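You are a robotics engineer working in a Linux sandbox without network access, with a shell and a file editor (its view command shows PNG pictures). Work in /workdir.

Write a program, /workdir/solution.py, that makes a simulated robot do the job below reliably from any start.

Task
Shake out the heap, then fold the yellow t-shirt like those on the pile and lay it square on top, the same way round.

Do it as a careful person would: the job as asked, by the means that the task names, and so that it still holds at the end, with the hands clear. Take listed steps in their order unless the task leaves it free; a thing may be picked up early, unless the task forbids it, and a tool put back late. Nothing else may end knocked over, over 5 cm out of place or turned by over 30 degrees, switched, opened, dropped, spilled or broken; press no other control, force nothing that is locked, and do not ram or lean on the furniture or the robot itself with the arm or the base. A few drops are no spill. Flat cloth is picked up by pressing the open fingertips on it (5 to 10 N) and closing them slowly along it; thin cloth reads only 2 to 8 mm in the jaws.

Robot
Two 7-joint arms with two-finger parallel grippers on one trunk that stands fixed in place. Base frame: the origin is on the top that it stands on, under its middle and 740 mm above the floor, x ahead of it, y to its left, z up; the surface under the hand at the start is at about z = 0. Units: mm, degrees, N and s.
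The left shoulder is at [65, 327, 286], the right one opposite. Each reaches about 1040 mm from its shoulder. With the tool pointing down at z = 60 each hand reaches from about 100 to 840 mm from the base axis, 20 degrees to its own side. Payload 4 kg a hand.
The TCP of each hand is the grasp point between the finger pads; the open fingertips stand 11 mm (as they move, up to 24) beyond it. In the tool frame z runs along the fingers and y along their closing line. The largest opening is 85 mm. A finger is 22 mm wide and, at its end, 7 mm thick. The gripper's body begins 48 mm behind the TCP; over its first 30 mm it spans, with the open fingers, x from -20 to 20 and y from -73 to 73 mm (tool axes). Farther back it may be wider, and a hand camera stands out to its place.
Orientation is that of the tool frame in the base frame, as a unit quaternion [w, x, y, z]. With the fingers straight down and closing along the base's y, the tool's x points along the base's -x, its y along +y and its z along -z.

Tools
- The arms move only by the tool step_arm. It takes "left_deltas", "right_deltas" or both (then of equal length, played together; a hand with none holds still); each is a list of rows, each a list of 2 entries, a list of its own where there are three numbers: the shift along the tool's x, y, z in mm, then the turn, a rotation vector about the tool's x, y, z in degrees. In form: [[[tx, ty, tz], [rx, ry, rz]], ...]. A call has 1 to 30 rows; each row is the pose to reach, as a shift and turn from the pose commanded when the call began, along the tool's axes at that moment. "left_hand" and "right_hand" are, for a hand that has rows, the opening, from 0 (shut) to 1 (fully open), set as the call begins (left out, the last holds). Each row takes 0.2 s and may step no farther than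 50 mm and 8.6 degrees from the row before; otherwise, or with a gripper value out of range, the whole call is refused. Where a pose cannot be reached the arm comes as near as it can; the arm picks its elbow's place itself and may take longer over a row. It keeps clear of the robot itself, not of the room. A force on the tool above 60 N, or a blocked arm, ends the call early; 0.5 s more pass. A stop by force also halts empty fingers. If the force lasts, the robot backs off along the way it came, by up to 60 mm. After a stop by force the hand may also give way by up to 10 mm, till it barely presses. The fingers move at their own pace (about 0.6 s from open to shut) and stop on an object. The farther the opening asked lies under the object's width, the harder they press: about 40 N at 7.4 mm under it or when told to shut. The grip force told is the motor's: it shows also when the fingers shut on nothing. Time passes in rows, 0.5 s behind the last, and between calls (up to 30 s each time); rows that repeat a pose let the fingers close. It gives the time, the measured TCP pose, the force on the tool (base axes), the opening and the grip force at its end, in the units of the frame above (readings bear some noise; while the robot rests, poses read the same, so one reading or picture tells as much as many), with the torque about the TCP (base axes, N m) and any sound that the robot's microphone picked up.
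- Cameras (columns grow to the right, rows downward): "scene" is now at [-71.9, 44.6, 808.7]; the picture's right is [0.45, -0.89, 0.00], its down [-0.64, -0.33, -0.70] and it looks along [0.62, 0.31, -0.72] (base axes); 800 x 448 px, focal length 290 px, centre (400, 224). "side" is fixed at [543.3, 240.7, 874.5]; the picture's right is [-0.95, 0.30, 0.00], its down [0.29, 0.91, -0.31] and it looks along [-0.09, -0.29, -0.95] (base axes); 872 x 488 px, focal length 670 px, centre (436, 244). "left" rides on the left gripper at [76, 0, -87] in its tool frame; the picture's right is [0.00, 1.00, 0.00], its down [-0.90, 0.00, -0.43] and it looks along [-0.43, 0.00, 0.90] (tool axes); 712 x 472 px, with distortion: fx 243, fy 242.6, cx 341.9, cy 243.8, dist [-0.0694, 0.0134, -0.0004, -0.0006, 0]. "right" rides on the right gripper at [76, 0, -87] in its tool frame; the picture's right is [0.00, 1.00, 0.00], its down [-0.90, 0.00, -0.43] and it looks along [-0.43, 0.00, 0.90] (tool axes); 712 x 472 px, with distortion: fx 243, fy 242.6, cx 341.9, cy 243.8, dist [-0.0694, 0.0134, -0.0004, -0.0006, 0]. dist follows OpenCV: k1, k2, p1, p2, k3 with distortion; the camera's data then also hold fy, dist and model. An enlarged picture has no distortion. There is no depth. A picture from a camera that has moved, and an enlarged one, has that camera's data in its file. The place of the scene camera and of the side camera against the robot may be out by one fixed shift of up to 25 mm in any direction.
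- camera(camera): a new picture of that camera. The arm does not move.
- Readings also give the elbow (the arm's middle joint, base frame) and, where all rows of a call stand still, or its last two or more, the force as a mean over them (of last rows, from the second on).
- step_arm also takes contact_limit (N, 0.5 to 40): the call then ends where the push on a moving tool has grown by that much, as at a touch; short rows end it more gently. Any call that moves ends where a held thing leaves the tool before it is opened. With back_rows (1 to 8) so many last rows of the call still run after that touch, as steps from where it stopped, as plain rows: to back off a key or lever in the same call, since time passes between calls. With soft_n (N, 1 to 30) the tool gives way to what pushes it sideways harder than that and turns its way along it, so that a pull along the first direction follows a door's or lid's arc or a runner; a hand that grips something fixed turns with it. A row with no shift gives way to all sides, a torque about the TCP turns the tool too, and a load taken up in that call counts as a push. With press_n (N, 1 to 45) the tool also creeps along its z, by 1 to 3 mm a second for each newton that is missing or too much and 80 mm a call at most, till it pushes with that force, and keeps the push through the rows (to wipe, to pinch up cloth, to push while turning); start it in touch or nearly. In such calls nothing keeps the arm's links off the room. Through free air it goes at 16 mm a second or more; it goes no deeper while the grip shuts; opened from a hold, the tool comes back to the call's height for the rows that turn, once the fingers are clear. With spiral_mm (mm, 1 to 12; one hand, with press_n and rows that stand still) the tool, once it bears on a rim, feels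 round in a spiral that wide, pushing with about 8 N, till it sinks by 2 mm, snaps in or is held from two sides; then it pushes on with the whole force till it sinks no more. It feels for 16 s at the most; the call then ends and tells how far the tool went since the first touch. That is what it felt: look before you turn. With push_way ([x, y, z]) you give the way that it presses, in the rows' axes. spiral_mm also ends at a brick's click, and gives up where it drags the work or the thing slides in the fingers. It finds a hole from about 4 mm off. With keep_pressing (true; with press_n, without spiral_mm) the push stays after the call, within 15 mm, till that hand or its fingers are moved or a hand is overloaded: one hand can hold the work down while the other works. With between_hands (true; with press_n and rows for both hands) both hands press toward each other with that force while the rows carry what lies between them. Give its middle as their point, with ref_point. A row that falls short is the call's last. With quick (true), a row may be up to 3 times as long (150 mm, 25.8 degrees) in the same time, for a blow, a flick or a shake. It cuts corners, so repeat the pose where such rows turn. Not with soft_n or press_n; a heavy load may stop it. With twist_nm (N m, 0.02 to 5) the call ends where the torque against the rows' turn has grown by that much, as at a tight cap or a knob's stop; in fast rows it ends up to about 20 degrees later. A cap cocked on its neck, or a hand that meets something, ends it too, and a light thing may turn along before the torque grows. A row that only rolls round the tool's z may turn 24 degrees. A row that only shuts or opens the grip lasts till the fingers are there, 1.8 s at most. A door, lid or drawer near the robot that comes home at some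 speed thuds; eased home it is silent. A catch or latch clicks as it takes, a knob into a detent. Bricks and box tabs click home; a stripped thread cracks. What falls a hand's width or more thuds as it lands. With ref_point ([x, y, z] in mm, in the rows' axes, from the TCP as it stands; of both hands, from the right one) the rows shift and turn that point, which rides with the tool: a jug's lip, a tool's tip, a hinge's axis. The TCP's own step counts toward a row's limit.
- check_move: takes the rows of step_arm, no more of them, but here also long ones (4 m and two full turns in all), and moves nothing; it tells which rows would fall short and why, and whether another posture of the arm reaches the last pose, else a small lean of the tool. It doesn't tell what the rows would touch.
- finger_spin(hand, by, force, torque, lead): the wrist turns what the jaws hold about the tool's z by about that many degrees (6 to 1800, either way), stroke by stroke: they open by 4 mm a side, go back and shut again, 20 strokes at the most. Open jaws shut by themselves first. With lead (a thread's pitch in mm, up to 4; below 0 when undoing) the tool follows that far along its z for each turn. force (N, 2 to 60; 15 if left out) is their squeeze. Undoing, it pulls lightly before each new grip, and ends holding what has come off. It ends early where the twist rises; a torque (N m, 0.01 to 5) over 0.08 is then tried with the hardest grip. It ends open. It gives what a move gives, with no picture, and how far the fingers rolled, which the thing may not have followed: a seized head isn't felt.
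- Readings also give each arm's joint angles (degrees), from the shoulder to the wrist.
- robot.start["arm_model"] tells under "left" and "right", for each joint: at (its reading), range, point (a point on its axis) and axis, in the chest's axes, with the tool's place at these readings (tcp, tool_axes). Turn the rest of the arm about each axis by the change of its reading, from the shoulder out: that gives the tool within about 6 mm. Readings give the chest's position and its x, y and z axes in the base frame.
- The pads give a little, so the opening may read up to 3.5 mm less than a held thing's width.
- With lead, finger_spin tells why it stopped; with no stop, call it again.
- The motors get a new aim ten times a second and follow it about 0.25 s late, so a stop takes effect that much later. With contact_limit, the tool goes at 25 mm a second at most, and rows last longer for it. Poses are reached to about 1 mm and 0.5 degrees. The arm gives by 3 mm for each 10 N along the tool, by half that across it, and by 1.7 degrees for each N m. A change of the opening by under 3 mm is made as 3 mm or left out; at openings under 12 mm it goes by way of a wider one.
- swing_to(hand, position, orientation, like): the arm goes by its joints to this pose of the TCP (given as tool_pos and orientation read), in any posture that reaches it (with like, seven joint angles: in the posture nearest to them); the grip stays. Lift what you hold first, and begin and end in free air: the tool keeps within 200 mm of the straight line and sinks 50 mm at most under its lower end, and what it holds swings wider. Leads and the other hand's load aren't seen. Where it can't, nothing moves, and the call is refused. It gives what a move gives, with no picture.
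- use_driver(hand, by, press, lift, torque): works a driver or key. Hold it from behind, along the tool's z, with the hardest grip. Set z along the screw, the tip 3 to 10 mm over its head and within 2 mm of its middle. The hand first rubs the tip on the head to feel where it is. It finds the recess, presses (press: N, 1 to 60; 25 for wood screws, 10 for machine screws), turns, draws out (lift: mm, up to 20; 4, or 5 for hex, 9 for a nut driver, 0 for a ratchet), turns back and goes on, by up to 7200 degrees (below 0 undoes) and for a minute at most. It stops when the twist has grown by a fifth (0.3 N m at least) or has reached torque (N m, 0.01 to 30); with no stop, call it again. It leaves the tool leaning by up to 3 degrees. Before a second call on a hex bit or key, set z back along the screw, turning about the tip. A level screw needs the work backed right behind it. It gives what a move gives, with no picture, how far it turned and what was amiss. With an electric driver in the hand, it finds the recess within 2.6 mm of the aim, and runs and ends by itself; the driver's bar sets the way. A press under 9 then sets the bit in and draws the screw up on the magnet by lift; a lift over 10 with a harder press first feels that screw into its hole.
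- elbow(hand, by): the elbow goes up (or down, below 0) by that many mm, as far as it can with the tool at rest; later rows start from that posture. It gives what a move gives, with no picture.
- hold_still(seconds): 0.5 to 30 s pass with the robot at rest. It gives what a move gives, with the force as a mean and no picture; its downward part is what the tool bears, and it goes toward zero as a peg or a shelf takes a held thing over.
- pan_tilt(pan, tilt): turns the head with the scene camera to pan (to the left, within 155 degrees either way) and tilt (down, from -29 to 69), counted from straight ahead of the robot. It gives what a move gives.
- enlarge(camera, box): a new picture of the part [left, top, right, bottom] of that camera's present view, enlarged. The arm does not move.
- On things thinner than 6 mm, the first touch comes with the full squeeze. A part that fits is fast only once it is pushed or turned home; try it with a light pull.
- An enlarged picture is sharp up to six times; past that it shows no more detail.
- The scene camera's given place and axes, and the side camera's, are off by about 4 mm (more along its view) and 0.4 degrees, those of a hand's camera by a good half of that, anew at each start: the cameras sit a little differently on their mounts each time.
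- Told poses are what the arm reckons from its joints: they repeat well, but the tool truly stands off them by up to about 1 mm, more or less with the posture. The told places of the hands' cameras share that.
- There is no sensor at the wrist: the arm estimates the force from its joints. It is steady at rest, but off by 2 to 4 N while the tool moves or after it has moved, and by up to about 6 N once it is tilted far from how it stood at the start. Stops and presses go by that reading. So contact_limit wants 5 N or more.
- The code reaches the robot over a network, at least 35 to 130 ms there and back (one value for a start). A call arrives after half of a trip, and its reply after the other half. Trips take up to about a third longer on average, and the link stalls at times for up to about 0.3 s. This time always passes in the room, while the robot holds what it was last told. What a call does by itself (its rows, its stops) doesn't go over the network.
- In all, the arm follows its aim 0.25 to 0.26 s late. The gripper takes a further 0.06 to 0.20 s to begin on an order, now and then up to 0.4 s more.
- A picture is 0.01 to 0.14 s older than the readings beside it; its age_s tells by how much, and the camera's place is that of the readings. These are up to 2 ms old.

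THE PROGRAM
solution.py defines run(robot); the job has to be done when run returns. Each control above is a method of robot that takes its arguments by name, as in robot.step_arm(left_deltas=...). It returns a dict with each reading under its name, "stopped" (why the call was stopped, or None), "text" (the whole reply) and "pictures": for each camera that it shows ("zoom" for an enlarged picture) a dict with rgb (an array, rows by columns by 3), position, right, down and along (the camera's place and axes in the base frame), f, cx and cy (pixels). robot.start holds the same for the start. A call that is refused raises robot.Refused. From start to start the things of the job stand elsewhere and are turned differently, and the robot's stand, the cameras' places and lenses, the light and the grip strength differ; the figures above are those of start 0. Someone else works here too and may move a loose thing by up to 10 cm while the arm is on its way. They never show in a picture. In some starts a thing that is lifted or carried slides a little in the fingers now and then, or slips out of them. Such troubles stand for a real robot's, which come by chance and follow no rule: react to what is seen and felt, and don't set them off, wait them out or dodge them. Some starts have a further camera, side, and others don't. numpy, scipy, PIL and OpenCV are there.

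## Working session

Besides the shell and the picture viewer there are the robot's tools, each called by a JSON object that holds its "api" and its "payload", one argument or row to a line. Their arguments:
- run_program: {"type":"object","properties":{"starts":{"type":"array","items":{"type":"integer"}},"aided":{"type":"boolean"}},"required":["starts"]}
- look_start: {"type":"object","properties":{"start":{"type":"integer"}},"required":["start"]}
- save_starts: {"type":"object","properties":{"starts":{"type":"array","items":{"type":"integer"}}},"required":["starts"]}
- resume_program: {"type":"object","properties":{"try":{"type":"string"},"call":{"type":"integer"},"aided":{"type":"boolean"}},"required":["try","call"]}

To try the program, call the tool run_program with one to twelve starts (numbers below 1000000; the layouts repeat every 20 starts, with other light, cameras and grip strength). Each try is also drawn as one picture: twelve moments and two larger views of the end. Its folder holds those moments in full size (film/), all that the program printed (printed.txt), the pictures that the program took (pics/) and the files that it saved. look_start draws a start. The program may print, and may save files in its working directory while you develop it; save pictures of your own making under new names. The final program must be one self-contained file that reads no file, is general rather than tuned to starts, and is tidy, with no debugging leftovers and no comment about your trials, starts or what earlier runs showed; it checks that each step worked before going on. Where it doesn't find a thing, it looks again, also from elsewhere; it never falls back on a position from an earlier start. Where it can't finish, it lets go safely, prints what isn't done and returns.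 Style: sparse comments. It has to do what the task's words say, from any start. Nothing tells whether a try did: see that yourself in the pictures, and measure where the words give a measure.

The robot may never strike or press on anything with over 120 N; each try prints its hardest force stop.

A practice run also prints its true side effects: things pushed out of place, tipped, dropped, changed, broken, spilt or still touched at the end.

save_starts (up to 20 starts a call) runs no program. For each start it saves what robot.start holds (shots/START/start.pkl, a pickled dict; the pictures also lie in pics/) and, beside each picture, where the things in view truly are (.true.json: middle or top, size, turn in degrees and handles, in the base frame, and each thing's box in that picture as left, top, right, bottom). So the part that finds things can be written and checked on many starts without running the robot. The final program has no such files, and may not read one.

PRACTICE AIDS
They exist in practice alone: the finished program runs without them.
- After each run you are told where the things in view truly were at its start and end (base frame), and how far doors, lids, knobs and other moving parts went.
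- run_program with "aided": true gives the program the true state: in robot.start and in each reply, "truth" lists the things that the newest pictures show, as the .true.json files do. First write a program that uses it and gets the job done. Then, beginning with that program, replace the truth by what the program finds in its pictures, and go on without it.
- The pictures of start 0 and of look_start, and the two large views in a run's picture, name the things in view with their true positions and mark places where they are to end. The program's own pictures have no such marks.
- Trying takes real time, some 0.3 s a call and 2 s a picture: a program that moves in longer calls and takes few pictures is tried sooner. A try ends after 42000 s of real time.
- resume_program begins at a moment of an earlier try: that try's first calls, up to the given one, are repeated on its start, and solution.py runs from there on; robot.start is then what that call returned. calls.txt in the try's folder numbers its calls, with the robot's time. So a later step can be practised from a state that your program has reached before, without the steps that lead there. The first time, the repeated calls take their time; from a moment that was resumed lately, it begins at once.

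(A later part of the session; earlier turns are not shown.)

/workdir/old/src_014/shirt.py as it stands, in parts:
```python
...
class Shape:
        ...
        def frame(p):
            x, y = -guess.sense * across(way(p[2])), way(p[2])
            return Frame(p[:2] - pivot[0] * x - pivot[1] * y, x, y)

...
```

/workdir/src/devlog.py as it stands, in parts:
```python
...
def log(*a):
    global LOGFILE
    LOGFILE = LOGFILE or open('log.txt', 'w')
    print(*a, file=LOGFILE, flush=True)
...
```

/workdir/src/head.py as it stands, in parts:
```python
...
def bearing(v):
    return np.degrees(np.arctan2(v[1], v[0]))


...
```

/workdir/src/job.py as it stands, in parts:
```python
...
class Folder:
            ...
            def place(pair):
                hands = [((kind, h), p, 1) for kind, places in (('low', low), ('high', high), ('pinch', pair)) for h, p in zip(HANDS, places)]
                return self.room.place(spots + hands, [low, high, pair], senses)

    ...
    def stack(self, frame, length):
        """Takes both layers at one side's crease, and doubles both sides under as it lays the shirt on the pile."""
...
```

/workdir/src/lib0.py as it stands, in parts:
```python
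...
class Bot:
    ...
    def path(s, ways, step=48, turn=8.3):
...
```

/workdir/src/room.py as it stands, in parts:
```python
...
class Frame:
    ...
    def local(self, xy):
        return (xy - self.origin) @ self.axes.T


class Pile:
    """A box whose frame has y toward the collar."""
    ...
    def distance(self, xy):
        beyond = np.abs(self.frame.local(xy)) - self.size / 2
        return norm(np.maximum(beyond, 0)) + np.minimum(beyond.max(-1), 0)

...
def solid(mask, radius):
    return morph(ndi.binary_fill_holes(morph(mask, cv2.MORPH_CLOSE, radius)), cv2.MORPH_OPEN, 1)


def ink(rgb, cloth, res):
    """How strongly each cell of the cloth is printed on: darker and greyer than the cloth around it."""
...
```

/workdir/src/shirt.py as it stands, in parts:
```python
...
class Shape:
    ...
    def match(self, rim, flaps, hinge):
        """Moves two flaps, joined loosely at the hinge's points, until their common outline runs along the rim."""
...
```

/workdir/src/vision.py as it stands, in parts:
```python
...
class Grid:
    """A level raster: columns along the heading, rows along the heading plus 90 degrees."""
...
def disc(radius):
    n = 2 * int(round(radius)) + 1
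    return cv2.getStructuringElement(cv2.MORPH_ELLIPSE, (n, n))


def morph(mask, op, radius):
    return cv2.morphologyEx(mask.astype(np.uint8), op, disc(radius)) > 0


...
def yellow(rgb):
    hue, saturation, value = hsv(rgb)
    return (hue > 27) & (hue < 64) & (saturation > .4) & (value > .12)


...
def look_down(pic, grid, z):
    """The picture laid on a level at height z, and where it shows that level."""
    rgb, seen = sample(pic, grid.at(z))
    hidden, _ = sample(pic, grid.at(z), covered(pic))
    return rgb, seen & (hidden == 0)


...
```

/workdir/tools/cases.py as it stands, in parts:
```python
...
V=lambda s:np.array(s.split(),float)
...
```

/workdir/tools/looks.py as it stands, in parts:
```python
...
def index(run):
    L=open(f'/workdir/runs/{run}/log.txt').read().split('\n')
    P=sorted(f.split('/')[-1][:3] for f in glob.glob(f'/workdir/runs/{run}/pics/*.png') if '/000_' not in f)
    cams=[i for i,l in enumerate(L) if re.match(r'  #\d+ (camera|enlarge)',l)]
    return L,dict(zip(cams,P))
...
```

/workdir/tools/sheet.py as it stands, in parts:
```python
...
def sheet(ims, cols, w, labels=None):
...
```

```bash
cd /workdir; sed -n '/def take_middle/,/def take_tail/p' src/job.py; grep -c -E '^stack ' runs/01[678]_*/log.txt | grep -v ':[01]$'; cat > tools/crease.py <<'E'
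import sys,re,glob; sys.path[:0]=['/workdir','/workdir/tools','/tmp']
from cases import *; import cv2; from sheet import sheet
S.log=lambda *a:None
ims=[];lab=[]
def shadows(pic,stack):
    g=S.Grid(stack.frame.origin,140,2,S.bearing(stack.frame.x))
    rgb,seen=S.look_down(pic,g,stack.height)
    cloth=S.solid(S.yellow(rgb),2)&seen
    red=np.log(rgb[...,0].astype(np.float32)+5)
    closed=cv2.morphologyEx(cv2.GaussianBlur(red,(0,0),1),cv2.MORPH_CLOSE,S.disc(6))-cv2.GaussianBlur(red,(0,0),1)
    printed=S.morph(cv2.GaussianBlur(S.ink(rgb,cloth,2),(0,0),1)>.25,cv2.MORPH_DILATE,3)
    x,y=np.moveaxis(stack.frame.local(g.xy),-1,0)
    zone=S.morph(cloth,cv2.MORPH_ERODE,3)&(stack.distance(g.xy)<-6)&~printed&(y<30)
    return rgb,closed,zone
res=[]
for run in sys.argv[1:]:
    L,P=index(run); ns=[]
    for i,l in enumerate(L):
        if i in P and 'side' not in l: ns.append(P[i])
        m=re.match(r'pile now \[(.*?)\] (\S+) \[(.*?)\] (\S+)',l)
        if m: pile=S.Pile(*V(m[1]),float(m[2]),*V(m[3]),float(m[4]))
        m=re.match(r'stack \[(.*?)\] (\S+) \[(.*?)\] (\S+)',l)
        if m:
            st=S.Pile(*pile.frame.place(V(m[1])),S.bearing(pile.frame.y)+float(m[2]),*V(m[3]),min(float(m[4]),64)); row=[]; sc=[]
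            for n in ns[-2:]:
                rgb,c,zone=shadows(pic(run,n),st); im=rgb[...,::-1].copy(); sc.append([int(((c>t)&zone).sum()*4) for t in (.08,.12)])
                im2=im.copy(); im2[(c>.08)&zone]=(255,0,0); im2[(c>.12)&zone]=(0,0,255); im2[~zone]//=2
                row+=[im[::-1]]*(not row)+[im2[::-1]]
            res.append((sc[0][0]+sc[1][0],np.hstack(row),f'{run[9:]} {sc}'))
res.sort(key=lambda r:-r[0])
cv2.imwrite('/tmp/s.png',sheet([r[1] for r in res],4,res[0][1].shape[1],[r[2] for r in res]))
E
python tools/crease.py $(ls runs | grep -E '^0(16|17|18|19|20)_')
```

```text
    def take_middle(self, sight, centre, crease=vec(1, 0)):
        """Pinches the cloth near this place with one hand, with the jaws across the crease."""
        depth = ndi.distance_transform_edt(sight.cloth)[sight.cloth] * sight.grid.res
        centre = centre + crease * self.room.chance.uniform(-35, 35)
        costs = {h: self.room.cost(('pinch', h), sight.points) + 3 * short(depth, 24) + (norm(sight.points - centre) / 30) ** 2 for h in HANDS}
        hand = min(HANDS, key=lambda h: costs[h].min() + 3 * (h == LEFT))
        spot = sight.points[costs[hand].argmin()]
        self.go({OTHER[hand]: self.rest(OTHER[hand])}, step=100)
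        self.pinch({hand: self.stance(hand, spot, bearing(crease) + vec(0, 180))}, {hand: unit(sight.points.mean(0) - spot)}, 14, 46)

    def take_anywhere(self):
        """Takes the shirt from wherever it lies, on the table or on the pile."""
        arms, room, on_pile = self.arms, self.room, self.over_pile
        centre, self.over_pile = room.pile.frame.origin, False
        for place in [centre] if on_pile else np.array([(480, 0), (480, 330), (400, -380), (680, 0), (250, 0)]):
            points = Sight(self.view(place, 170), room, place, 15, 560).points
            if len(points) > (4000 if on_pile else 1000):
                sight = self.look(points.mean(0), 10)
                return self.take_middle(sight, sight.points.mean(0))
        if not on_pile:
            raise Stuck('the shirt is not on the table')
        hand = self.nearest_hand(centre)
        self.go({OTHER[hand]: self.rest(OTHER[hand])}, step=100)
        self.pinch({hand: self.stance(hand, centre, [arms.heading(hand, centre)])}, {hand: room.pile.frame.x * 3}, room.top + 10, 46)

    def take_tail(self, hold_on):
```

View /tmp/s.png

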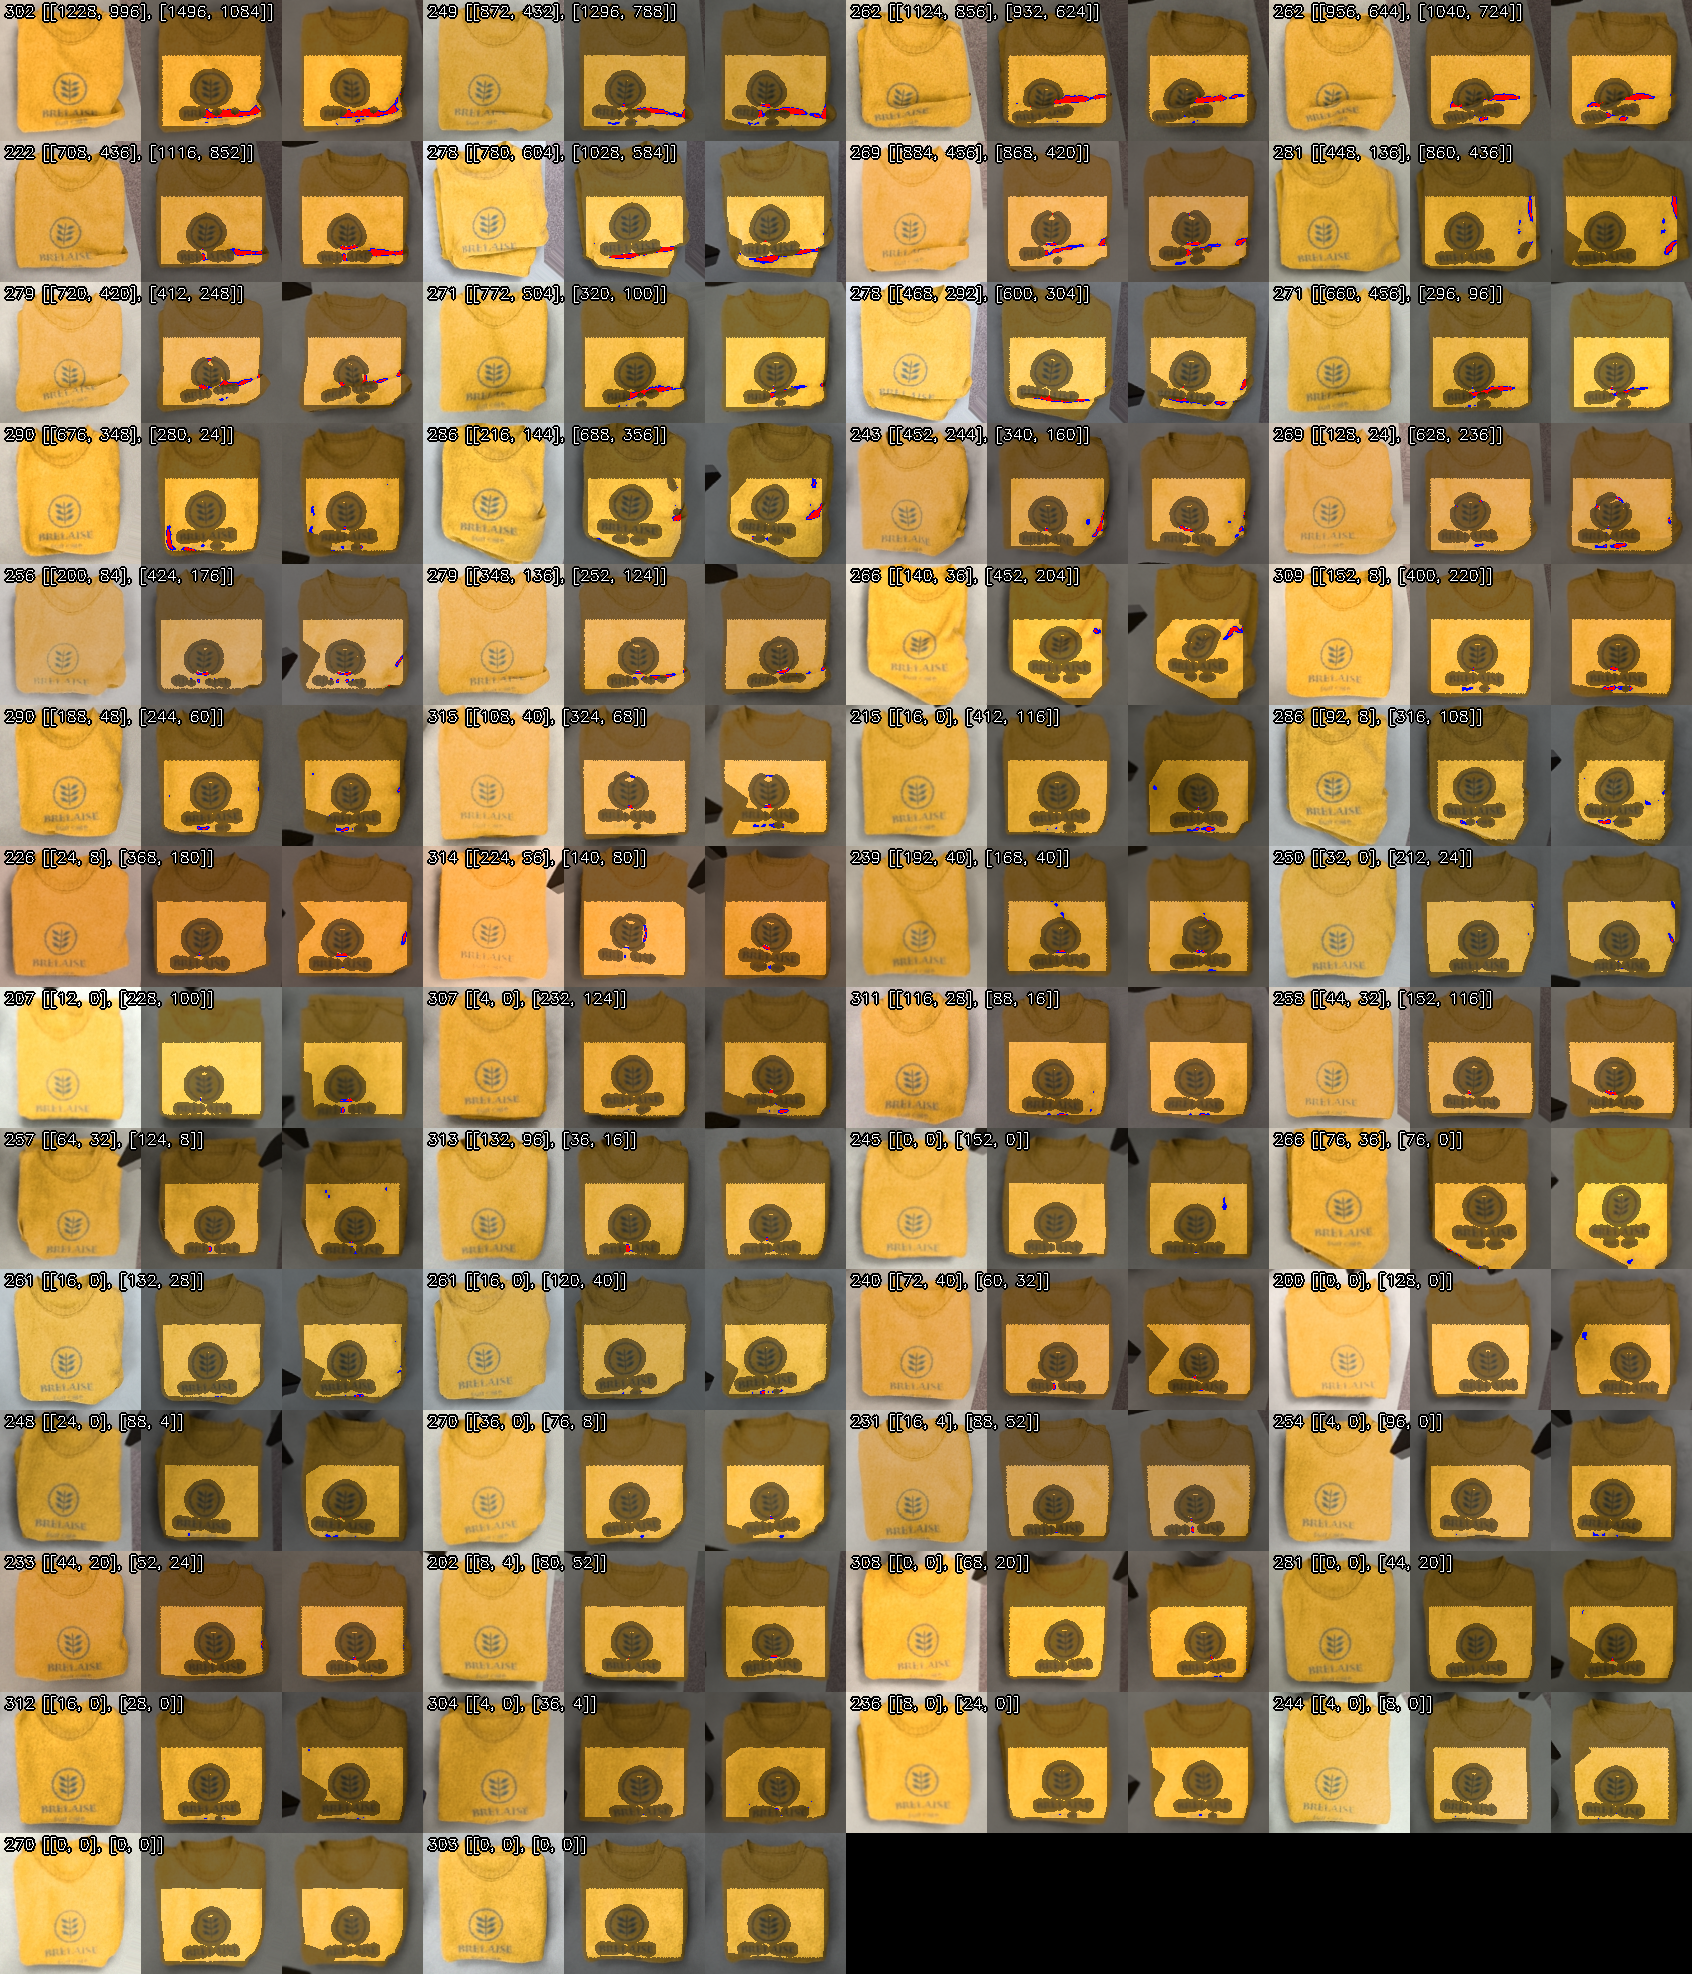

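```bash
cd /workdir && ls && wc -l src/*.py && cat build.sh
```

```text
build.sh
exp.sh
old
pics
runs
shots
solution.py
src
start0
tools
v
    38 src/devlog.py
    13 src/e2.py
    96 src/e3.py
    21 src/e4.py
    30 src/expbase.py
    39 src/head.py
   661 src/job.py
    83 src/lib0.py
   244 src/motion.py
   191 src/room.py
   269 src/shirt.py
   150 src/vision.py
    33 src/xh.py
    33 src/xh2.py
    42 src/xk.py
    43 src/xq.py
    98 src/xt.py
  2084 total
#!/bin/sh
# dev build by default; "final" strips the #DEV lines
cd /workdir/src
if [ "$1" = final ]; then cat head.py vision.py motion.py room.py shirt.py job.py | grep -v '#DEV' > ../solution.py
else cat head.py devlog.py vision.py motion.py room.py shirt.py job.py > ../solution.py; fi
```

```bash
cd /workdir && cat src/job.py
```

```text
# ---------------------------------------------------------------- the job

ALONG_CREASE = 194.0, 20.0  # where the collar end's hand and the other one hold the halved shirt
# The hands' way over the pile that doubles both sides under: toward the held side, and above the pile's top.
TUCK = np.array([(110, 385), (0, 270), (-143, 215), (-55, 125), (55, 36), (88, 20)], float)
CRAMPED = 28.0  # where room is short, the farthest point lies this much nearer and higher
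PARTS = [vec(x, y) for x in np.linspace(-BODY, BODY, 6) for y in np.linspace(0, 440, 7)] + [vec(-260, 350), vec(260, 350)]
WEIGHT = [point for point in Grid((0, MIDDLE), 300, 55).xy.reshape(-1, 2) if FLAT.outside(point) < 0]
RIM = np.vstack([np.linspace(a, b, int(norm(b - a) / 40) + 1, endpoint=False) for a, b in zip(OUTLINE, np.roll(OUTLINE, 1, 0))])
DRAG, SLIDE = 520.0, 30.0
PATIENCE = 800.0  # seconds
PATIENCE = 420.0  #DEV


class Stuck(Exception):
    pass


def middle(poses):
    return (poses[LEFT][:2] + poses[RIGHT][:2]) / 2


def apart(poses):
    return poses[LEFT][:2] - poses[RIGHT][:2]


def abreast(poses, centre, z, span, turn=0.0):
    """Both hands on a level line, turned with it from these poses; when close together, their wrists lean apart."""
    line, splay = way(bearing(apart(poses)) + turn), np.clip((290 - span) / 10, 0, 10)
    return {h: pose(centre + s * line * span / 2, z, poses[h][3] + turn, -s * line * splay) for h, s in zip(HANDS, (1, -1))}


class Folder:
    def __init__(self, robot):
        self.arms = Arms(robot)
        self.room, self.plans = None, {}
        self.gripping, self.corner = set(), dict.fromkeys(HANDS)  # the corner that each hand is taken to hold, if any
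        self.over_pile, self.held_on = False, False

    # ---- looking

    def survey(self):
        arms = self.arms
        for hand in HANDS:
            arms.swing(hand, arms.plain(hand, arms.shoulder[hand][:2] + (330, 0), 420))
        arms.now = arms.robot.pan_tilt(pan=0, tilt=55)
        pics = [arms.picture('scene')]
        for x, y in ((330, 300), (640, 200), (400, 520), (450, 130)):
            arms.move({LEFT: arms.viewpoint(LEFT, vec(x, y), 450), RIGHT: arms.viewpoint(RIGHT, vec(x, -y), 450)}, step=100)
            pics += [arms.picture(hand) for hand in HANDS]
            if len(pics) >= 5:
                self.room = Room(find_table(pics), arms)
                pile = find_pile(pics, self.room.inside)
                if pile is not None:
                    self.room.top = pile.height + 15
                    self.note_pile(pile)
                    return pics
        raise Stuck('the pile was not found')

    def feel_pile(self):
        """Takes the pile's height from a light touch."""
        arms, pile = self.arms, self.room.pile
        hand = self.nearest_hand(pile.frame.origin)
        spot = arms.plain(hand, pile.frame.origin, pile.height + 35)
        self.go({hand: at_height(spot, 250), OTHER[hand]: self.rest(OTHER[hand])}, {hand: spot}, step=70, grip={hand: 0})
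        if not arms.move({hand: arms.at(hand, z=8)}, contact_limit=6):
            self.room.top = arms.tip(hand)[2]
        log('felt', arms.tip(hand), arms.force(hand))  #DEV
        self.go({hand: arms.at(hand, z=250)}, step=100)

    def note_pile(self, pile):
        self.room.put_pile(pile)
        self.plans = {}
        log('pile', pile.frame.origin, round(bearing(pile.frame.y)), pile.size, pile.height, 'table', self.room.offsets, bearing(self.room.normals[0]))  #DEV

    def view(self, centre, aside=130):
        """Pictures from above this place, by the hands that are free."""
        arms, pics = self.arms, []
        if self.gripping:
            (holder,) = self.gripping
            hand = OTHER[holder]
            centre = centre + 50 * unit(centre - arms.pose[holder][:2])
            stops = [{hand: arms.viewpoint(hand, centre + k * way(arms.heading(hand, centre)), beside=arms.pose[holder])} for k in (-110, 70)]
        else:
            stops = [{h: arms.viewpoint(h, centre + (0, aside * s)) for h, s in zip(HANDS, (1, -1))}]
        for stop in stops:
            self.go(stop, step=100, grip={h: 85 for h in stop})
            pics += [arms.picture(hand) for hand in stop]
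        self.watch_pile(pics)
        return pics

    def look(self, centre, z=3):
        sight = Sight(self.view(centre), self.room, centre, z)
        dump(sight)  #DEV
        if len(sight.points) < 500:
            raise Lost('the shirt is not where it was laid')
        return sight

    def watch_pile(self, pics):
        """Finds the pile anew if bare table shows where it stood."""
        pile = self.room.pile
        grid = Grid(pile.frame.origin, 170, 4)
        top = pile.distance(grid.xy) < -12
        views = [look_down(pic, grid, pile.height) for pic in pics]
        bare = [(top & seen & ~solid(yellow(rgb), 1)).sum() / top.sum() for rgb, seen in views if seen[top].mean() > .6]
        if bare and min(bare) > .06 and not self.gripping:
            self.measure_pile()

    def view_pile(self):
        """Pictures from above the pile's two sides."""
        arms, frame = self.arms, self.room.pile.frame
        near = self.nearest_hand(frame.origin)
        pics = []
        self.go({OTHER[near]: self.rest(OTHER[near])}, step=100)
        for aside in (-110, 110):
            self.go({near: arms.viewpoint(near, frame(aside, 0), 340)}, step=100, grip={near: 85})
            pics.append(arms.picture(near))
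        return pics

    def measure_pile(self):
        old = self.room.pile
        pile = find_pile(self.view_pile(), self.room.inside, old)
        log('pile now', *([pile.frame.origin, round(bearing(pile.frame.y), 1), pile.size, pile.height] if pile else []))  #DEV
        if pile is not None and np.abs(pile.size - old.size).max() < 16:
            if norm(pile.frame.origin - old.frame.origin) > 20:
                self.note_pile(pile)
            self.room.pile = pile

    # ---- gripping

    def nearest_hand(self, xy):
        return min(HANDS, key=lambda h: self.room.cost(('low', h), xy) + norm(xy - self.room.bases[h]) / 100)

    def rest(self, hand):
        return self.arms.plain(hand, self.room.rest(hand), 330)

    def go(self, *ways, **options):
        """A move that keeps above the pile and clear of the other arm, and makes sure that the cloth is still held."""
        arms, fine, at = self.arms, [], dict(self.arms.pose)
        for goal in ways:
            path = [{h: at[h] + (p - at[h]) * k for h, p in goal.items()} for k in np.linspace(0, 1, 25)[1:-1]]
            low = [w for w in path if any(p[2] < self.room.floor(p[:2]) for p in w.values())]
            fine += [{h: at_height(p, max(p[2], self.room.floor(p[:2]))) for h, p in w.items()} for w in low[:-1:4] + low[-1:] + [goal]]
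            at.update(goal)
        if arms.least_gap({}, *fine) < min(2, arms.gap({}) - 3):
            log('   gap', arms.least_gap({}, *fine), arms.pose, fine[-1], [f.name for f in traceback.extract_stack()[-4:-1]])  #DEV
            raise Lost('the arms would meet')
        arrived = arms.move(*fine, **options)
        held = {h for h in self.gripping if arms.width(h) > 1}
        if held != self.gripping:
            self.gripping = held
            raise Lost('the cloth slipped out')
        if not arrived and 'contact_limit' not in options:
            raise Lost('a hand did not get there')

    def wrist(self, hand, yaws, xy, turn=0.0, later=None):
        """Of these yaws, the one that leaves the wrist most room here and, turned, at a later place; and its largest twist."""
        now = self.arms.heading(hand, xy)
        then = now if later is None else self.arms.heading(hand, later)
        yaws = [now + wrap(yaw - now) + k for yaw in yaws for k in (0, -360, 360)]
        twist, yaw = min((max(abs(y - now) + 10, abs(y + turn - then)), y) for y in yaws)
        return np.clip(yaw, now - WRIST_PLAY, now + WRIST_PLAY), twist

    def stance(self, hand, xy, yaws, turn=0.0, later=None, lean=(0, 0)):
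        """The pose for a pinch with both fingertips level."""
        heading, (yaw, _) = self.arms.heading(hand, xy), self.wrist(hand, yaws, xy, turn, later)
        for share in np.linspace(0, 1, 7):
            facing = yaw + share * wrap(heading - yaw, 180)
            p = pose(xy, 0, facing, way(facing) * (way(facing) @ lean))
            reaching = self.arms.reaching_lean(hand, p, facing, 14 + 36 * share)
            if reaching is not None:
                return pose(xy, 0, facing, reaching)
        return pose(xy, 0, heading)

    def pinch(self, spots, inward, thickness=3.0, opening=OPENING):
        """Presses the open fingertips on the cloth and shuts them; a hand that misses tries farther inward."""
        arms = self.arms
        for hand in spots:
            self.corner[hand] = None
            arms.settle(hand, 70)
        for _ in range(3):
            self.go({h: at_height(p, max(85 + thickness, .5 * arms.pose[h][2])) for h, p in spots.items()},
                    step=100, grip={h: opening for h in spots})
            for hand in spots:
                arms.settle(hand, 45)
            if min(self.room.pile.distance(p[:2]) for p in spots.values()) < 50:
                self.go({h: arms.at(h, z=max(self.room.top + 18, thickness + 20)) for h in spots})
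                self.go({h: arms.at(h, z=thickness + 1) for h in spots}, contact_limit=10)
            else:
                self.go({h: arms.at(h, z=thickness + 14) for h in spots}, {h: arms.at(h, z=thickness + 1) for h in spots})
            for _ in range(4):
                arms.move(*[{h: arms.at(h, z=arms.tip(h)[2]) for h in spots}] * 2, press_n=7)
                if all(arms.tip(h)[2] < 6 or arms.force(h)[2] > 3 for h in spots):
                    break
            arms.move(*[{h: arms.at(h, z=arms.tip(h)[2]) for h in spots}] * 3, press_n=7, grip={h: 0 for h in spots})
            arms.move({h: arms.at(h, z=arms.tip(h)[2] + 6) for h in spots})
            self.gripping |= {h for h in spots if arms.width(h) > 1}
            spots = {h: pose(p[:2] + inward[h] * 8, 0, p[3], p[4:]) for h, p in spots.items() if h not in self.gripping}
            if not spots:
                return
            self.go({h: arms.at(h, z=arms.pose[h][2] + 50) for h in spots})
        raise Lost('the cloth could not be pinched')

    def release(self, hands=HANDS, slide=0, opening=36, rise=3):
        """Opens the jaws; a slide then unrolls the edge that they held."""
        arms = self.arms
        self.gripping -= set(hands)
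        arms.move(grip={h: opening for h in hands})
        slid = {h: arms.at(h, arms.pose[h][:2] + slide, arms.pose[h][2] + rise) for h in hands}
        away = unit(apart(arms.pose)) * np.clip(280 - self.span(), 0, 120)
        ends = [{h: p + pose(away * (share - (h == RIGHT)), 90, 0) for h, p in slid.items()} for share in (.5, 0, 1)]
        self.go(slid, min(ends, key=lambda end: sum(self.room.cost(('high', h), p[:2]) for h, p in end.items()) // 3))

    def drop(self, hand):
        self.gripping.remove(hand)
        self.arms.move(grip={hand: 85})

    def span(self):
        return norm(apart(self.arms.pose))

    def pair(self, centre, z, span, turn=0.0):
        return abreast(self.arms.pose, centre, z, span, turn)

    def carry(self, centre, z, span, line):
        """Lifts what both hands hold, and takes it to this place and line."""
        start, first = middle(self.arms.pose), max(self.span(), 260)
        turn = wrap(bearing(line) - 90) - wrap(bearing(apart(self.arms.pose)) - 90)
        shares = zip((0, .2, .4, .6, .8, 1), (.35, .65, .85, 1, 1, 1))
        self.go(*[self.pair(start + (centre - start) * k, z * up, first + (span - first) * k, turn * k) for k, up in shares], step=70)
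        for hand in HANDS:
            self.arms.raise_elbow(hand)

    # ---- from a heap to an open shirt

    def take_heap(self, xy):
        """Looks again from nearer, and takes the top of the heap."""
        arms, hand = self.arms, min(HANDS, key=lambda h: self.room.cost(('low', h), xy) + 3 * (h == LEFT))
        self.go({hand: arms.viewpoint(hand, xy, 330), OTHER[hand]: self.rest(OTHER[hand])}, step=100)
        pics = [arms.picture(hand)]
        self.watch_pile(pics)
        sight = Sight(pics, self.room, xy, 35, 300)
        if len(sight.points) < 1000:
            raise Lost('the heap is not where it was')
        xy = sight.points.mean(0)
        self.go({hand: arms.plain(hand, xy, 170), OTHER[hand]: self.rest(OTHER[hand])}, step=100)
        for z in (62, 30):
            self.go({hand: arms.plain(hand, xy, z)}, grip={hand: 60})
            arms.move(grip={hand: 0})
            arms.move({hand: arms.at(hand, z=z + 40)})
            if arms.width(hand) > 1:
                self.gripping.add(hand)
                return
            arms.move(grip={hand: 60})
        raise Lost('the heap could not be taken')

    def take_corner(self, corners):
        """Pinches one of these corners with one hand, if either can."""
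        options = [(self.room.cost(('pinch', h), c.place) + c.flaw + 6 * (c.point[1] > MIDDLE), h, c) for c in corners for h in HANDS]
        cost, hand, corner = min(options, key=lambda option: option[0], default=(np.inf, None, None))
        if cost < 24:
            self.go({OTHER[hand]: self.rest(OTHER[hand])}, step=100)
            self.pinch({hand: self.stance(hand, corner.place, bearing(corner.inward) + vec(0, 180))}, {hand: corner.inward}, 4, 42)
            self.corner[hand] = corner.point

    def take_middle(self, sight, centre, crease=vec(1, 0)):
        """Pinches the cloth near this place with one hand, with the jaws across the crease."""
        depth = ndi.distance_transform_edt(sight.cloth)[sight.cloth] * sight.grid.res
        centre = centre + crease * self.room.chance.uniform(-35, 35)
        costs = {h: self.room.cost(('pinch', h), sight.points) + 3 * short(depth, 24) + (norm(sight.points - centre) / 30) ** 2 for h in HANDS}
        hand = min(HANDS, key=lambda h: costs[h].min() + 3 * (h == LEFT))
        spot = sight.points[costs[hand].argmin()]
        self.go({OTHER[hand]: self.rest(OTHER[hand])}, step=100)
        self.pinch({hand: self.stance(hand, spot, bearing(crease) + vec(0, 180))}, {hand: unit(sight.points.mean(0) - spot)}, 14, 46)

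    def take_anywhere(self):
        """Takes the shirt from wherever it lies, on the table or on the pile."""
        arms, room, on_pile = self.arms, self.room, self.over_pile
        centre, self.over_pile = room.pile.frame.origin, False
        for place in [centre] if on_pile else np.array([(480, 0), (480, 330), (400, -380), (680, 0), (250, 0)]):
            points = Sight(self.view(place, 170), room, place, 15, 560).points
            if len(points) > (4000 if on_pile else 1000):
                sight = self.look(points.mean(0), 10)
                return self.take_middle(sight, sight.points.mean(0))
        if not on_pile:
            raise Stuck('the shirt is not on the table')
        hand = self.nearest_hand(centre)
< truncated lines 287-412 >
...permutations(self.holds(shirt), 2):
            hung = hanging(left.point, right.point)
            free = all(hung.local(w)[0] > 0 and single(hung, w, 30) for w in WAIST)
            if left.hand != RIGHT and right.hand != LEFT and norm(left.point - right.point) > 295 and free:
                cost = sum(self.room.cost(('pinch', h), hold.place) for h, hold in zip(HANDS, (left, right)) if hold.hand is None)
                cost += self.room.crowding(vec(left.place, 0), vec(right.place, 0)) + left.flaw + right.flaw + 15 * min(np.abs(hung.y))
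                cost += 5 * (hung.origin[1] < 100)
                pairs.append((cost, left, right, hung))
        for cost, left, right, hung in sorted(pairs, key=lambda pair: pair[0])[:4]:
            far = max(HEM, ARM, key=lambda p: hung.local(p * [0, 1])[0])
            for up, (a, b), flaw in ((True, WAIST, 0), (False, (far, far * [-1, 1]), 22)):
                if cost + flaw < min([option[0] for option in options] + [45]):
                    sense = hung.sense * shirt.frame.sense * (1 if up == face_up else -1)
                    more, lay = self.plan(left.point, right.point, [sense], [(a, b), (b, a)])
                    options.append((cost + flaw + more, left, right, lay, up))
        options.sort(key=lambda option: option[0])
        log('   pairs', *[f'{o[0]:.1f}{o[1].point}{o[2].point}{o[4]:d}' for o in options[:5]])  #DEV
        at_best, _ = self.plan(ARM, ARM * [-1, 1], (1, -1), [WAIST, WAIST[::-1]])
        return options[0][1:] if options and options[0][0] < at_best + 40 else None

    # ---- folding

    def collar_hand(self):
        return LEFT if self.room.pile.frame.y[1] > 0 else RIGHT

    def crease(self, frame, side, x, shift=0.0):
        """Both hands' places on a line along the frame's y, x to this side of its middle."""
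        top = self.collar_hand()
        return {h: frame(0, y + shift) + across(frame.y) * side * x for h, y in zip((top, OTHER[top]), ALONG_CREASE)}

    def tuck_cost(self, side, far=TUCK[2, 0] + CRAMPED):
        frame = self.room.pile.frame
        high, low = (self.crease(frame, side, x, -MIDDLE / 2) for x in (far, 110))
        return sum(.2 * self.room.cost(('high', h), high[h]) + self.room.cost(('high', h), low[h]) * .3 for h in HANDS) + 3 * (across(frame.y)[0] * side > 0)

    def halve(self, shirt):
        """Takes the shirt up by its waist and lays it with the collar half on top; None if that cannot be done yet."""
        frame, waist = shirt.frame, shirt.waist()
        if waist is None:
            return None
        left, right = sorted(waist, key=lambda hold: -hold.place[1])
        level = Frame(vec(0, MIDDLE), vec(frame.sense, 0), vec(0, 1))
        plans = []
        for side in (1, -1):
            spots, sense = self.crease(level, side * frame.sense, SIDE_CREASE), hanging(left.point, right.point).sense * frame.sense
            cost, lay = self.plan(left.point, right.point, [sense], [(spots[LEFT], spots[RIGHT])])
            plans.append((cost + self.tuck_cost(side), lay))
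        lay = min(plans, key=lambda plan: plan[0])[1]
        log('   halve', round(self.reach_cost(left.place, right.place), 1), *[round(c, 1) for c, _ in plans])  #DEV
        if lay is None or self.reach_cost(left.place, right.place) > 20:
            return None
        self.let_go(shirt.lay)
        self.take_pair(left, right, lay)
        self.spread(lay, MIDDLE + 3, norm(left.point - right.point), shake=25)
        return lay

    def tuck_plan(self, frame, length, side, facings, splays, roll, cramped):
        """The cost of stacking by this side, the poses for the pinch, the way to above the pile, and the way down."""
        arms, pile, top = self.arms, self.room.pile.frame, self.collar_hand()
        turn, starts = wrap(bearing(pile.y) - bearing(frame.y)), self.crease(frame, side, SIDE_CREASE)
        path = TUCK + cramped * (np.arange(len(TUCK)) == 2)[:, None]
        cost, spots, tuck = self.reach_cost(starts[LEFT], starts[RIGHT]) + self.tuck_cost(side, path[2, 0]) + sum(splays) / 8 + cramped / 20, {}, [{} for _ in path]
        for hand, facing, splay, inward in zip((top, OTHER[top]), facings, splays, (-1, 1)):
            # The pinch at the collar end must stay nearly upright to catch both layers.
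            yaw, lean = bearing(frame.y) + facing, 5 if hand == top else splay
            places = [self.crease(pile, side, x, 5 - length / 2 - inward * 3)[hand] for x, _ in path]
            spots[hand] = self.stance(hand, starts[hand] + inward * frame.y * (lean - 5) / 3, [yaw], turn, places[-1], inward * lean * frame.y)
            cost += (wrap(spots[hand][3] - yaw) / 10) ** 2
            for poses, xy, (_, z) in zip(tuck, places, path):
                p = pose(xy + inward * pile.y * (lean - 5) / 3, self.room.top + z, spots[hand][3] + turn, inward * splay * pile.y)
                p = arms.rolled(hand, p, pile.y) if roll else p
                poses[hand] = aim = arms.reachable(hand, p)
                kink = norm(orientation(aim).inv().apply(vec(pile.y, 0)) - orientation(spots[hand]).inv().apply(vec(frame.y, 0)))
                cost += ((aim[3] - p[3]) / 14) ** 2 + norm(aim[4:]) / 100 + kink * (6 if z > 100 else 14)
                # Cloth hangs to the side that the fingers lean to.
                aim[:2] -= pile.x * (pile.x @ aim[4:]) * min(p[2] / 600, .35)
            cost += norm(np.diff([poses[hand][4:] for poses in tuck], axis=0)).sum() / 80
            slid = tuck[-1][hand] + pose(across(pile.y) * side * SLIDE, 0, 0)
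            cost += short(min(arms.from_mast(hand, p) for p in (tuck[2][hand], slid)), 25)
        start, span = middle(spots) - across(frame.y) * side * 50, norm(apart(spots))
        carry = [abreast(spots, start, 250, span)]
        carry += [abreast(spots, start + (middle(tuck[0]) - start) * k, tuck[0][top][2] + 15, span, turn * k) for k in np.linspace(0, 1, 6)[:-1]]
        return cost, side, spots, carry + tuck[:1], tuck

    def stack(self, frame, length):
        """Takes both layers at one side's crease, and doubles both sides under as it lays the shirt on the pile."""
        arms, pile, top = self.arms, self.room.pile, self.collar_hand()
        choices = itertools.product((1, -1), itertools.product((0, 180), repeat=2), ((8, 7), (8, 17), (18, 17)), (False, True), (0, CRAMPED))
        best = 100, None
        for cost, side, spots, carry, tuck in sorted((self.tuck_plan(frame, length, *choice) for choice in choices), key=lambda plan: plan[0]):
            if cost < best[0]:
                gap = arms.least_gap(spots, *carry, *tuck)
                best = min(best, (cost + short(gap, 30) + 100 * (gap < 4), side, spots, carry, tuck), key=lambda plan: plan[0])
        if best[1] is None:
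            return False
        cost, side, spots, carry, tuck = best
        log('   stack', round(cost, 1), 'side', side, 'gap', round(arms.least_gap(spots, *carry, *tuck)), 'mast', [round(arms.from_mast(h, t[h])) for t in (tuck[2], tuck[-1]) for h in HANDS], *spots.values(), '|', *tuck[2].values(), '|', *tuck[-1].values())  #DEV
        log('   kinks', top, *[(np.round([np.degrees(np.arcsin(pointing(t[h][4:])[:2] @ y)) for t, y in [(spots, frame.y)] + [(t, pile.frame.y) for t in tuck]]), np.round([t[h][4:] @ pile.frame.x for t in tuck])) for h in (top, OTHER[top])], 'z', tuck[2][top][2] - self.room.top)  #DEV
        self.pinch(spots, {top: -frame.y, OTHER[top]: frame.y}, thickness=6)
        self.go(*carry, step=70)
        self.over_pile = True
        for hand in HANDS:
            arms.raise_elbow(hand)
        self.go(*tuck[:1] * 3, *tuck[1:3], step=30)
        self.go(*tuck[3:], step=34)
        self.release(slide=across(pile.frame.y) * side * SLIDE, opening=28, rise=1)
        self.pat()
        return True

    def pat(self):
        """Presses down the two corners at which the creases cross."""
        arms, frame = self.arms, self.room.pile.frame
        hand = self.nearest_hand(frame(0, -80))
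        self.go({OTHER[hand]: self.rest(OTHER[hand])}, step=100)
        for x in (-82, 82):
            spots = [at_height(self.stance(hand, frame(x, -85), bearing(frame.x) + turns), self.room.top + 14) for turns in (vec(0, 180), vec(90, 270))]
            spot = max(spots, key=lambda p: min(arms.from_mast(hand, p), 25))
            self.go({hand: at_height(spot, self.room.top + 80)}, step=70, grip={hand: 30})
            self.go({hand: spot}, {hand: spot}, step=25)
            self.go({hand: at_height(spot, self.room.top + 80)})

    def stacked(self):
        """Whether the pile is now higher by one shirt, square, and hardly larger."""
        pile, pics = self.room.pile, self.view_pile()
        stack = find_pile(pics, self.room.inside, Pile(*pile.frame.origin, bearing(pile.frame.y), *pile.size, pile.height + 18))
        if stack is None:
            log('stack none')  #DEV
            return False
        turn, offset = wrap(bearing(stack.frame.y) - bearing(pile.frame.y)), pile.frame.local(stack.frame.origin)
        log('stack', offset, round(turn, 1), stack.size, stack.height, 'mark', stack.frame.local(stack.mark), 'out', round(stack.sticking_out))  #DEV
        return (stack.height > self.room.top + 4 and abs(turn) < 10 and (stack.size < pile.size + 31).all() and np.abs(offset).max() < 22
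                and abs(stack.frame.local(stack.mark)[0]) < 28 and stack.sticking_out < 18)

    # ---- the whole job

    def shake_out(self):
        """From a hold by one hand, goes from end to end until the hands have a sleeve and the hem, and lays the shirt out by them."""
        self.over_pile = False
        while len(self.gripping) == 1:
            (hand,) = self.gripping
            self.take_tail(hold_on=self.corner[hand] is not None)
            if self.corner[hand] is SHOULDER and len(self.gripping) == 2:
                self.drop(hand)
        shirt = self.spread_by_ends(max(HANDS, key=lambda h: self.corner[h][1]))
        return shirt, shirt.face_up()

    def take_anew(self, shirt):
        """Gets one hand on a sure corner, or else on the shirt's middle; a hold is not kept twice running."""
        holds = self.holds(shirt)
        held = [hold for hold in holds if hold.hand and hold.flaw < 3 and shirt.fit > .9]
        self.held_on = bool(held) and not self.held_on
        if self.held_on:
            self.corner[held[0].hand] = held[0].point
            return
        self.let_go(shirt.lay)
        self.take_corner([hold for hold in holds if not hold.hand and (hold.point[1] < 50 or hold.flat and hold.point[1] > MIDDLE)])
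        if not self.gripping:
            centre = shirt.flap(vec(0, MIDDLE))(0, MIDDLE) if shirt.fit > .85 else shirt.sight.points.mean(0)
            self.take_middle(shirt.sight, centre, shirt.lay.y)

    def advance(self, shirt, face_up):
        """One more step from the way the shirt lies; gives the way it lies then, or None once it is on the pile."""
        log('shirt fit', round(shirt.fit, 2), *shirt.grips, 'up', face_up, *[f'{h.point}{h.hand or ("" if h.flat else "e")}' for h in self.holds(shirt)])  #DEV
        lay = self.halve(shirt) if face_up else None
        if lay is not None:
            self.measure_pile()
            halved = Halved(self.look(lay(100, 0), 6), lay)
            if halved.neat() and self.stack(halved.frame, halved.length):
                return None
            self.vary()
            shirt = Shirt(halved.sight, lay, norm(WAIST[0] - WAIST[1]), tuple(WAIST))
            face_up = shirt.face_up()
        choice = self.best_pair(shirt, face_up)
        if choice is None:
            self.vary()
            self.take_anew(shirt)
            return self.shake_out()
        left, right, lay, up = choice
        if not (left.hand or right.hand):
            self.let_go(shirt.lay)
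        depth = hanging(left.point, right.point).local(OUTLINE)[:, 0].max()
        self.take_pair(left, right, lay)
        self.corner = {h: hold.point if hold.flaw < 3 else None for h, hold in zip(HANDS, (left, right))}
        taut = left.flat and right.flat and self.span() > norm(left.point - right.point) - 30
        span = self.spread(lay, depth, self.span() if taut else None)
        shirt = Shirt(self.look(lay(depth / 2, 0)), lay, span, (left.point, right.point))
        return shirt, shirt.face_up(up)

    def vary(self):
        """Lets chance into the plans, so that what has failed is not repeated in just the same way."""
        self.room.whim, self.plans = min(self.room.whim + 2, 8), {}

    def recover(self):
        """Brings the arms back to their usual posture, with at most one of them holding the shirt."""
        arms = self.arms
        self.vary()
        self.gripping = {h for h in self.gripping if arms.width(h) > 1}
        if len(self.gripping) == 2:
            hand = max(HANDS, key=arms.swivel)
            self.gripping.remove(hand)
            arms.move(grip={hand: 45})
        away = unit(apart(arms.pose)) * np.clip((300 - self.span()) / 2, 0, 70)
        arms.move({h: p + pose(away if h == LEFT else -away, max(280 - p[2], 0), 0) for h, p in arms.pose.items()}, step=70)
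        for hand in sorted(HANDS, key=lambda h: -arms.least_gap({}, {h: self.rest(h)})):
            if hand not in self.gripping or arms.swivel(hand) > 45:
                arms.move({hand: self.rest(hand)}, step=70)
            arms.settle(hand, 45)

    def work(self):
        heap = Sight(self.survey()[1:], self.room, (450, 0), 35, 700).points
        felt, state = False, None
        while True:
            try:
                if self.over_pile and not self.gripping and self.stacked():
                    return
                if self.arms.now['time'] > PATIENCE:
                    raise Stuck('the shirt is not folded and stacked')
                if not felt:
                    felt = True
                    self.feel_pile()
                if len(heap) > 1000:
                    heap, centre = [], heap.mean(0)
                    self.take_heap(centre)
                if not (state or self.gripping):
                    self.take_anywhere()
                state = self.advance(*state) if state else self.shake_out()
            except (Lost, self.arms.robot.Refused) as trouble:
                log('LOST', trouble)  #DEV
                state = None
                self.recover()

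    def withdraw(self):
        """Puts down whatever is still held, and takes the hands clear one after the other."""
        arms, held = self.arms, list(self.gripping)
        self.gripping = set()
        if held:
            arms.move({h: arms.at(h, z=min(arms.pose[h][2], 120)) for h in held}, contact_limit=15)
            arms.move(grip={h: 60 for h in held})
        for hand in HANDS:
            arms.move({hand: arms.at(hand, z=max(arms.pose[hand][2], 250))}, {hand: self.rest(hand)}, step=100)


def run(robot):
    robot = Logged(robot)  #DEV
    folder = Folder(robot)
    try:
        folder.work()
    except Stuck as trouble:
        print('Not done:', trouble)
    folder.withdraw()
```

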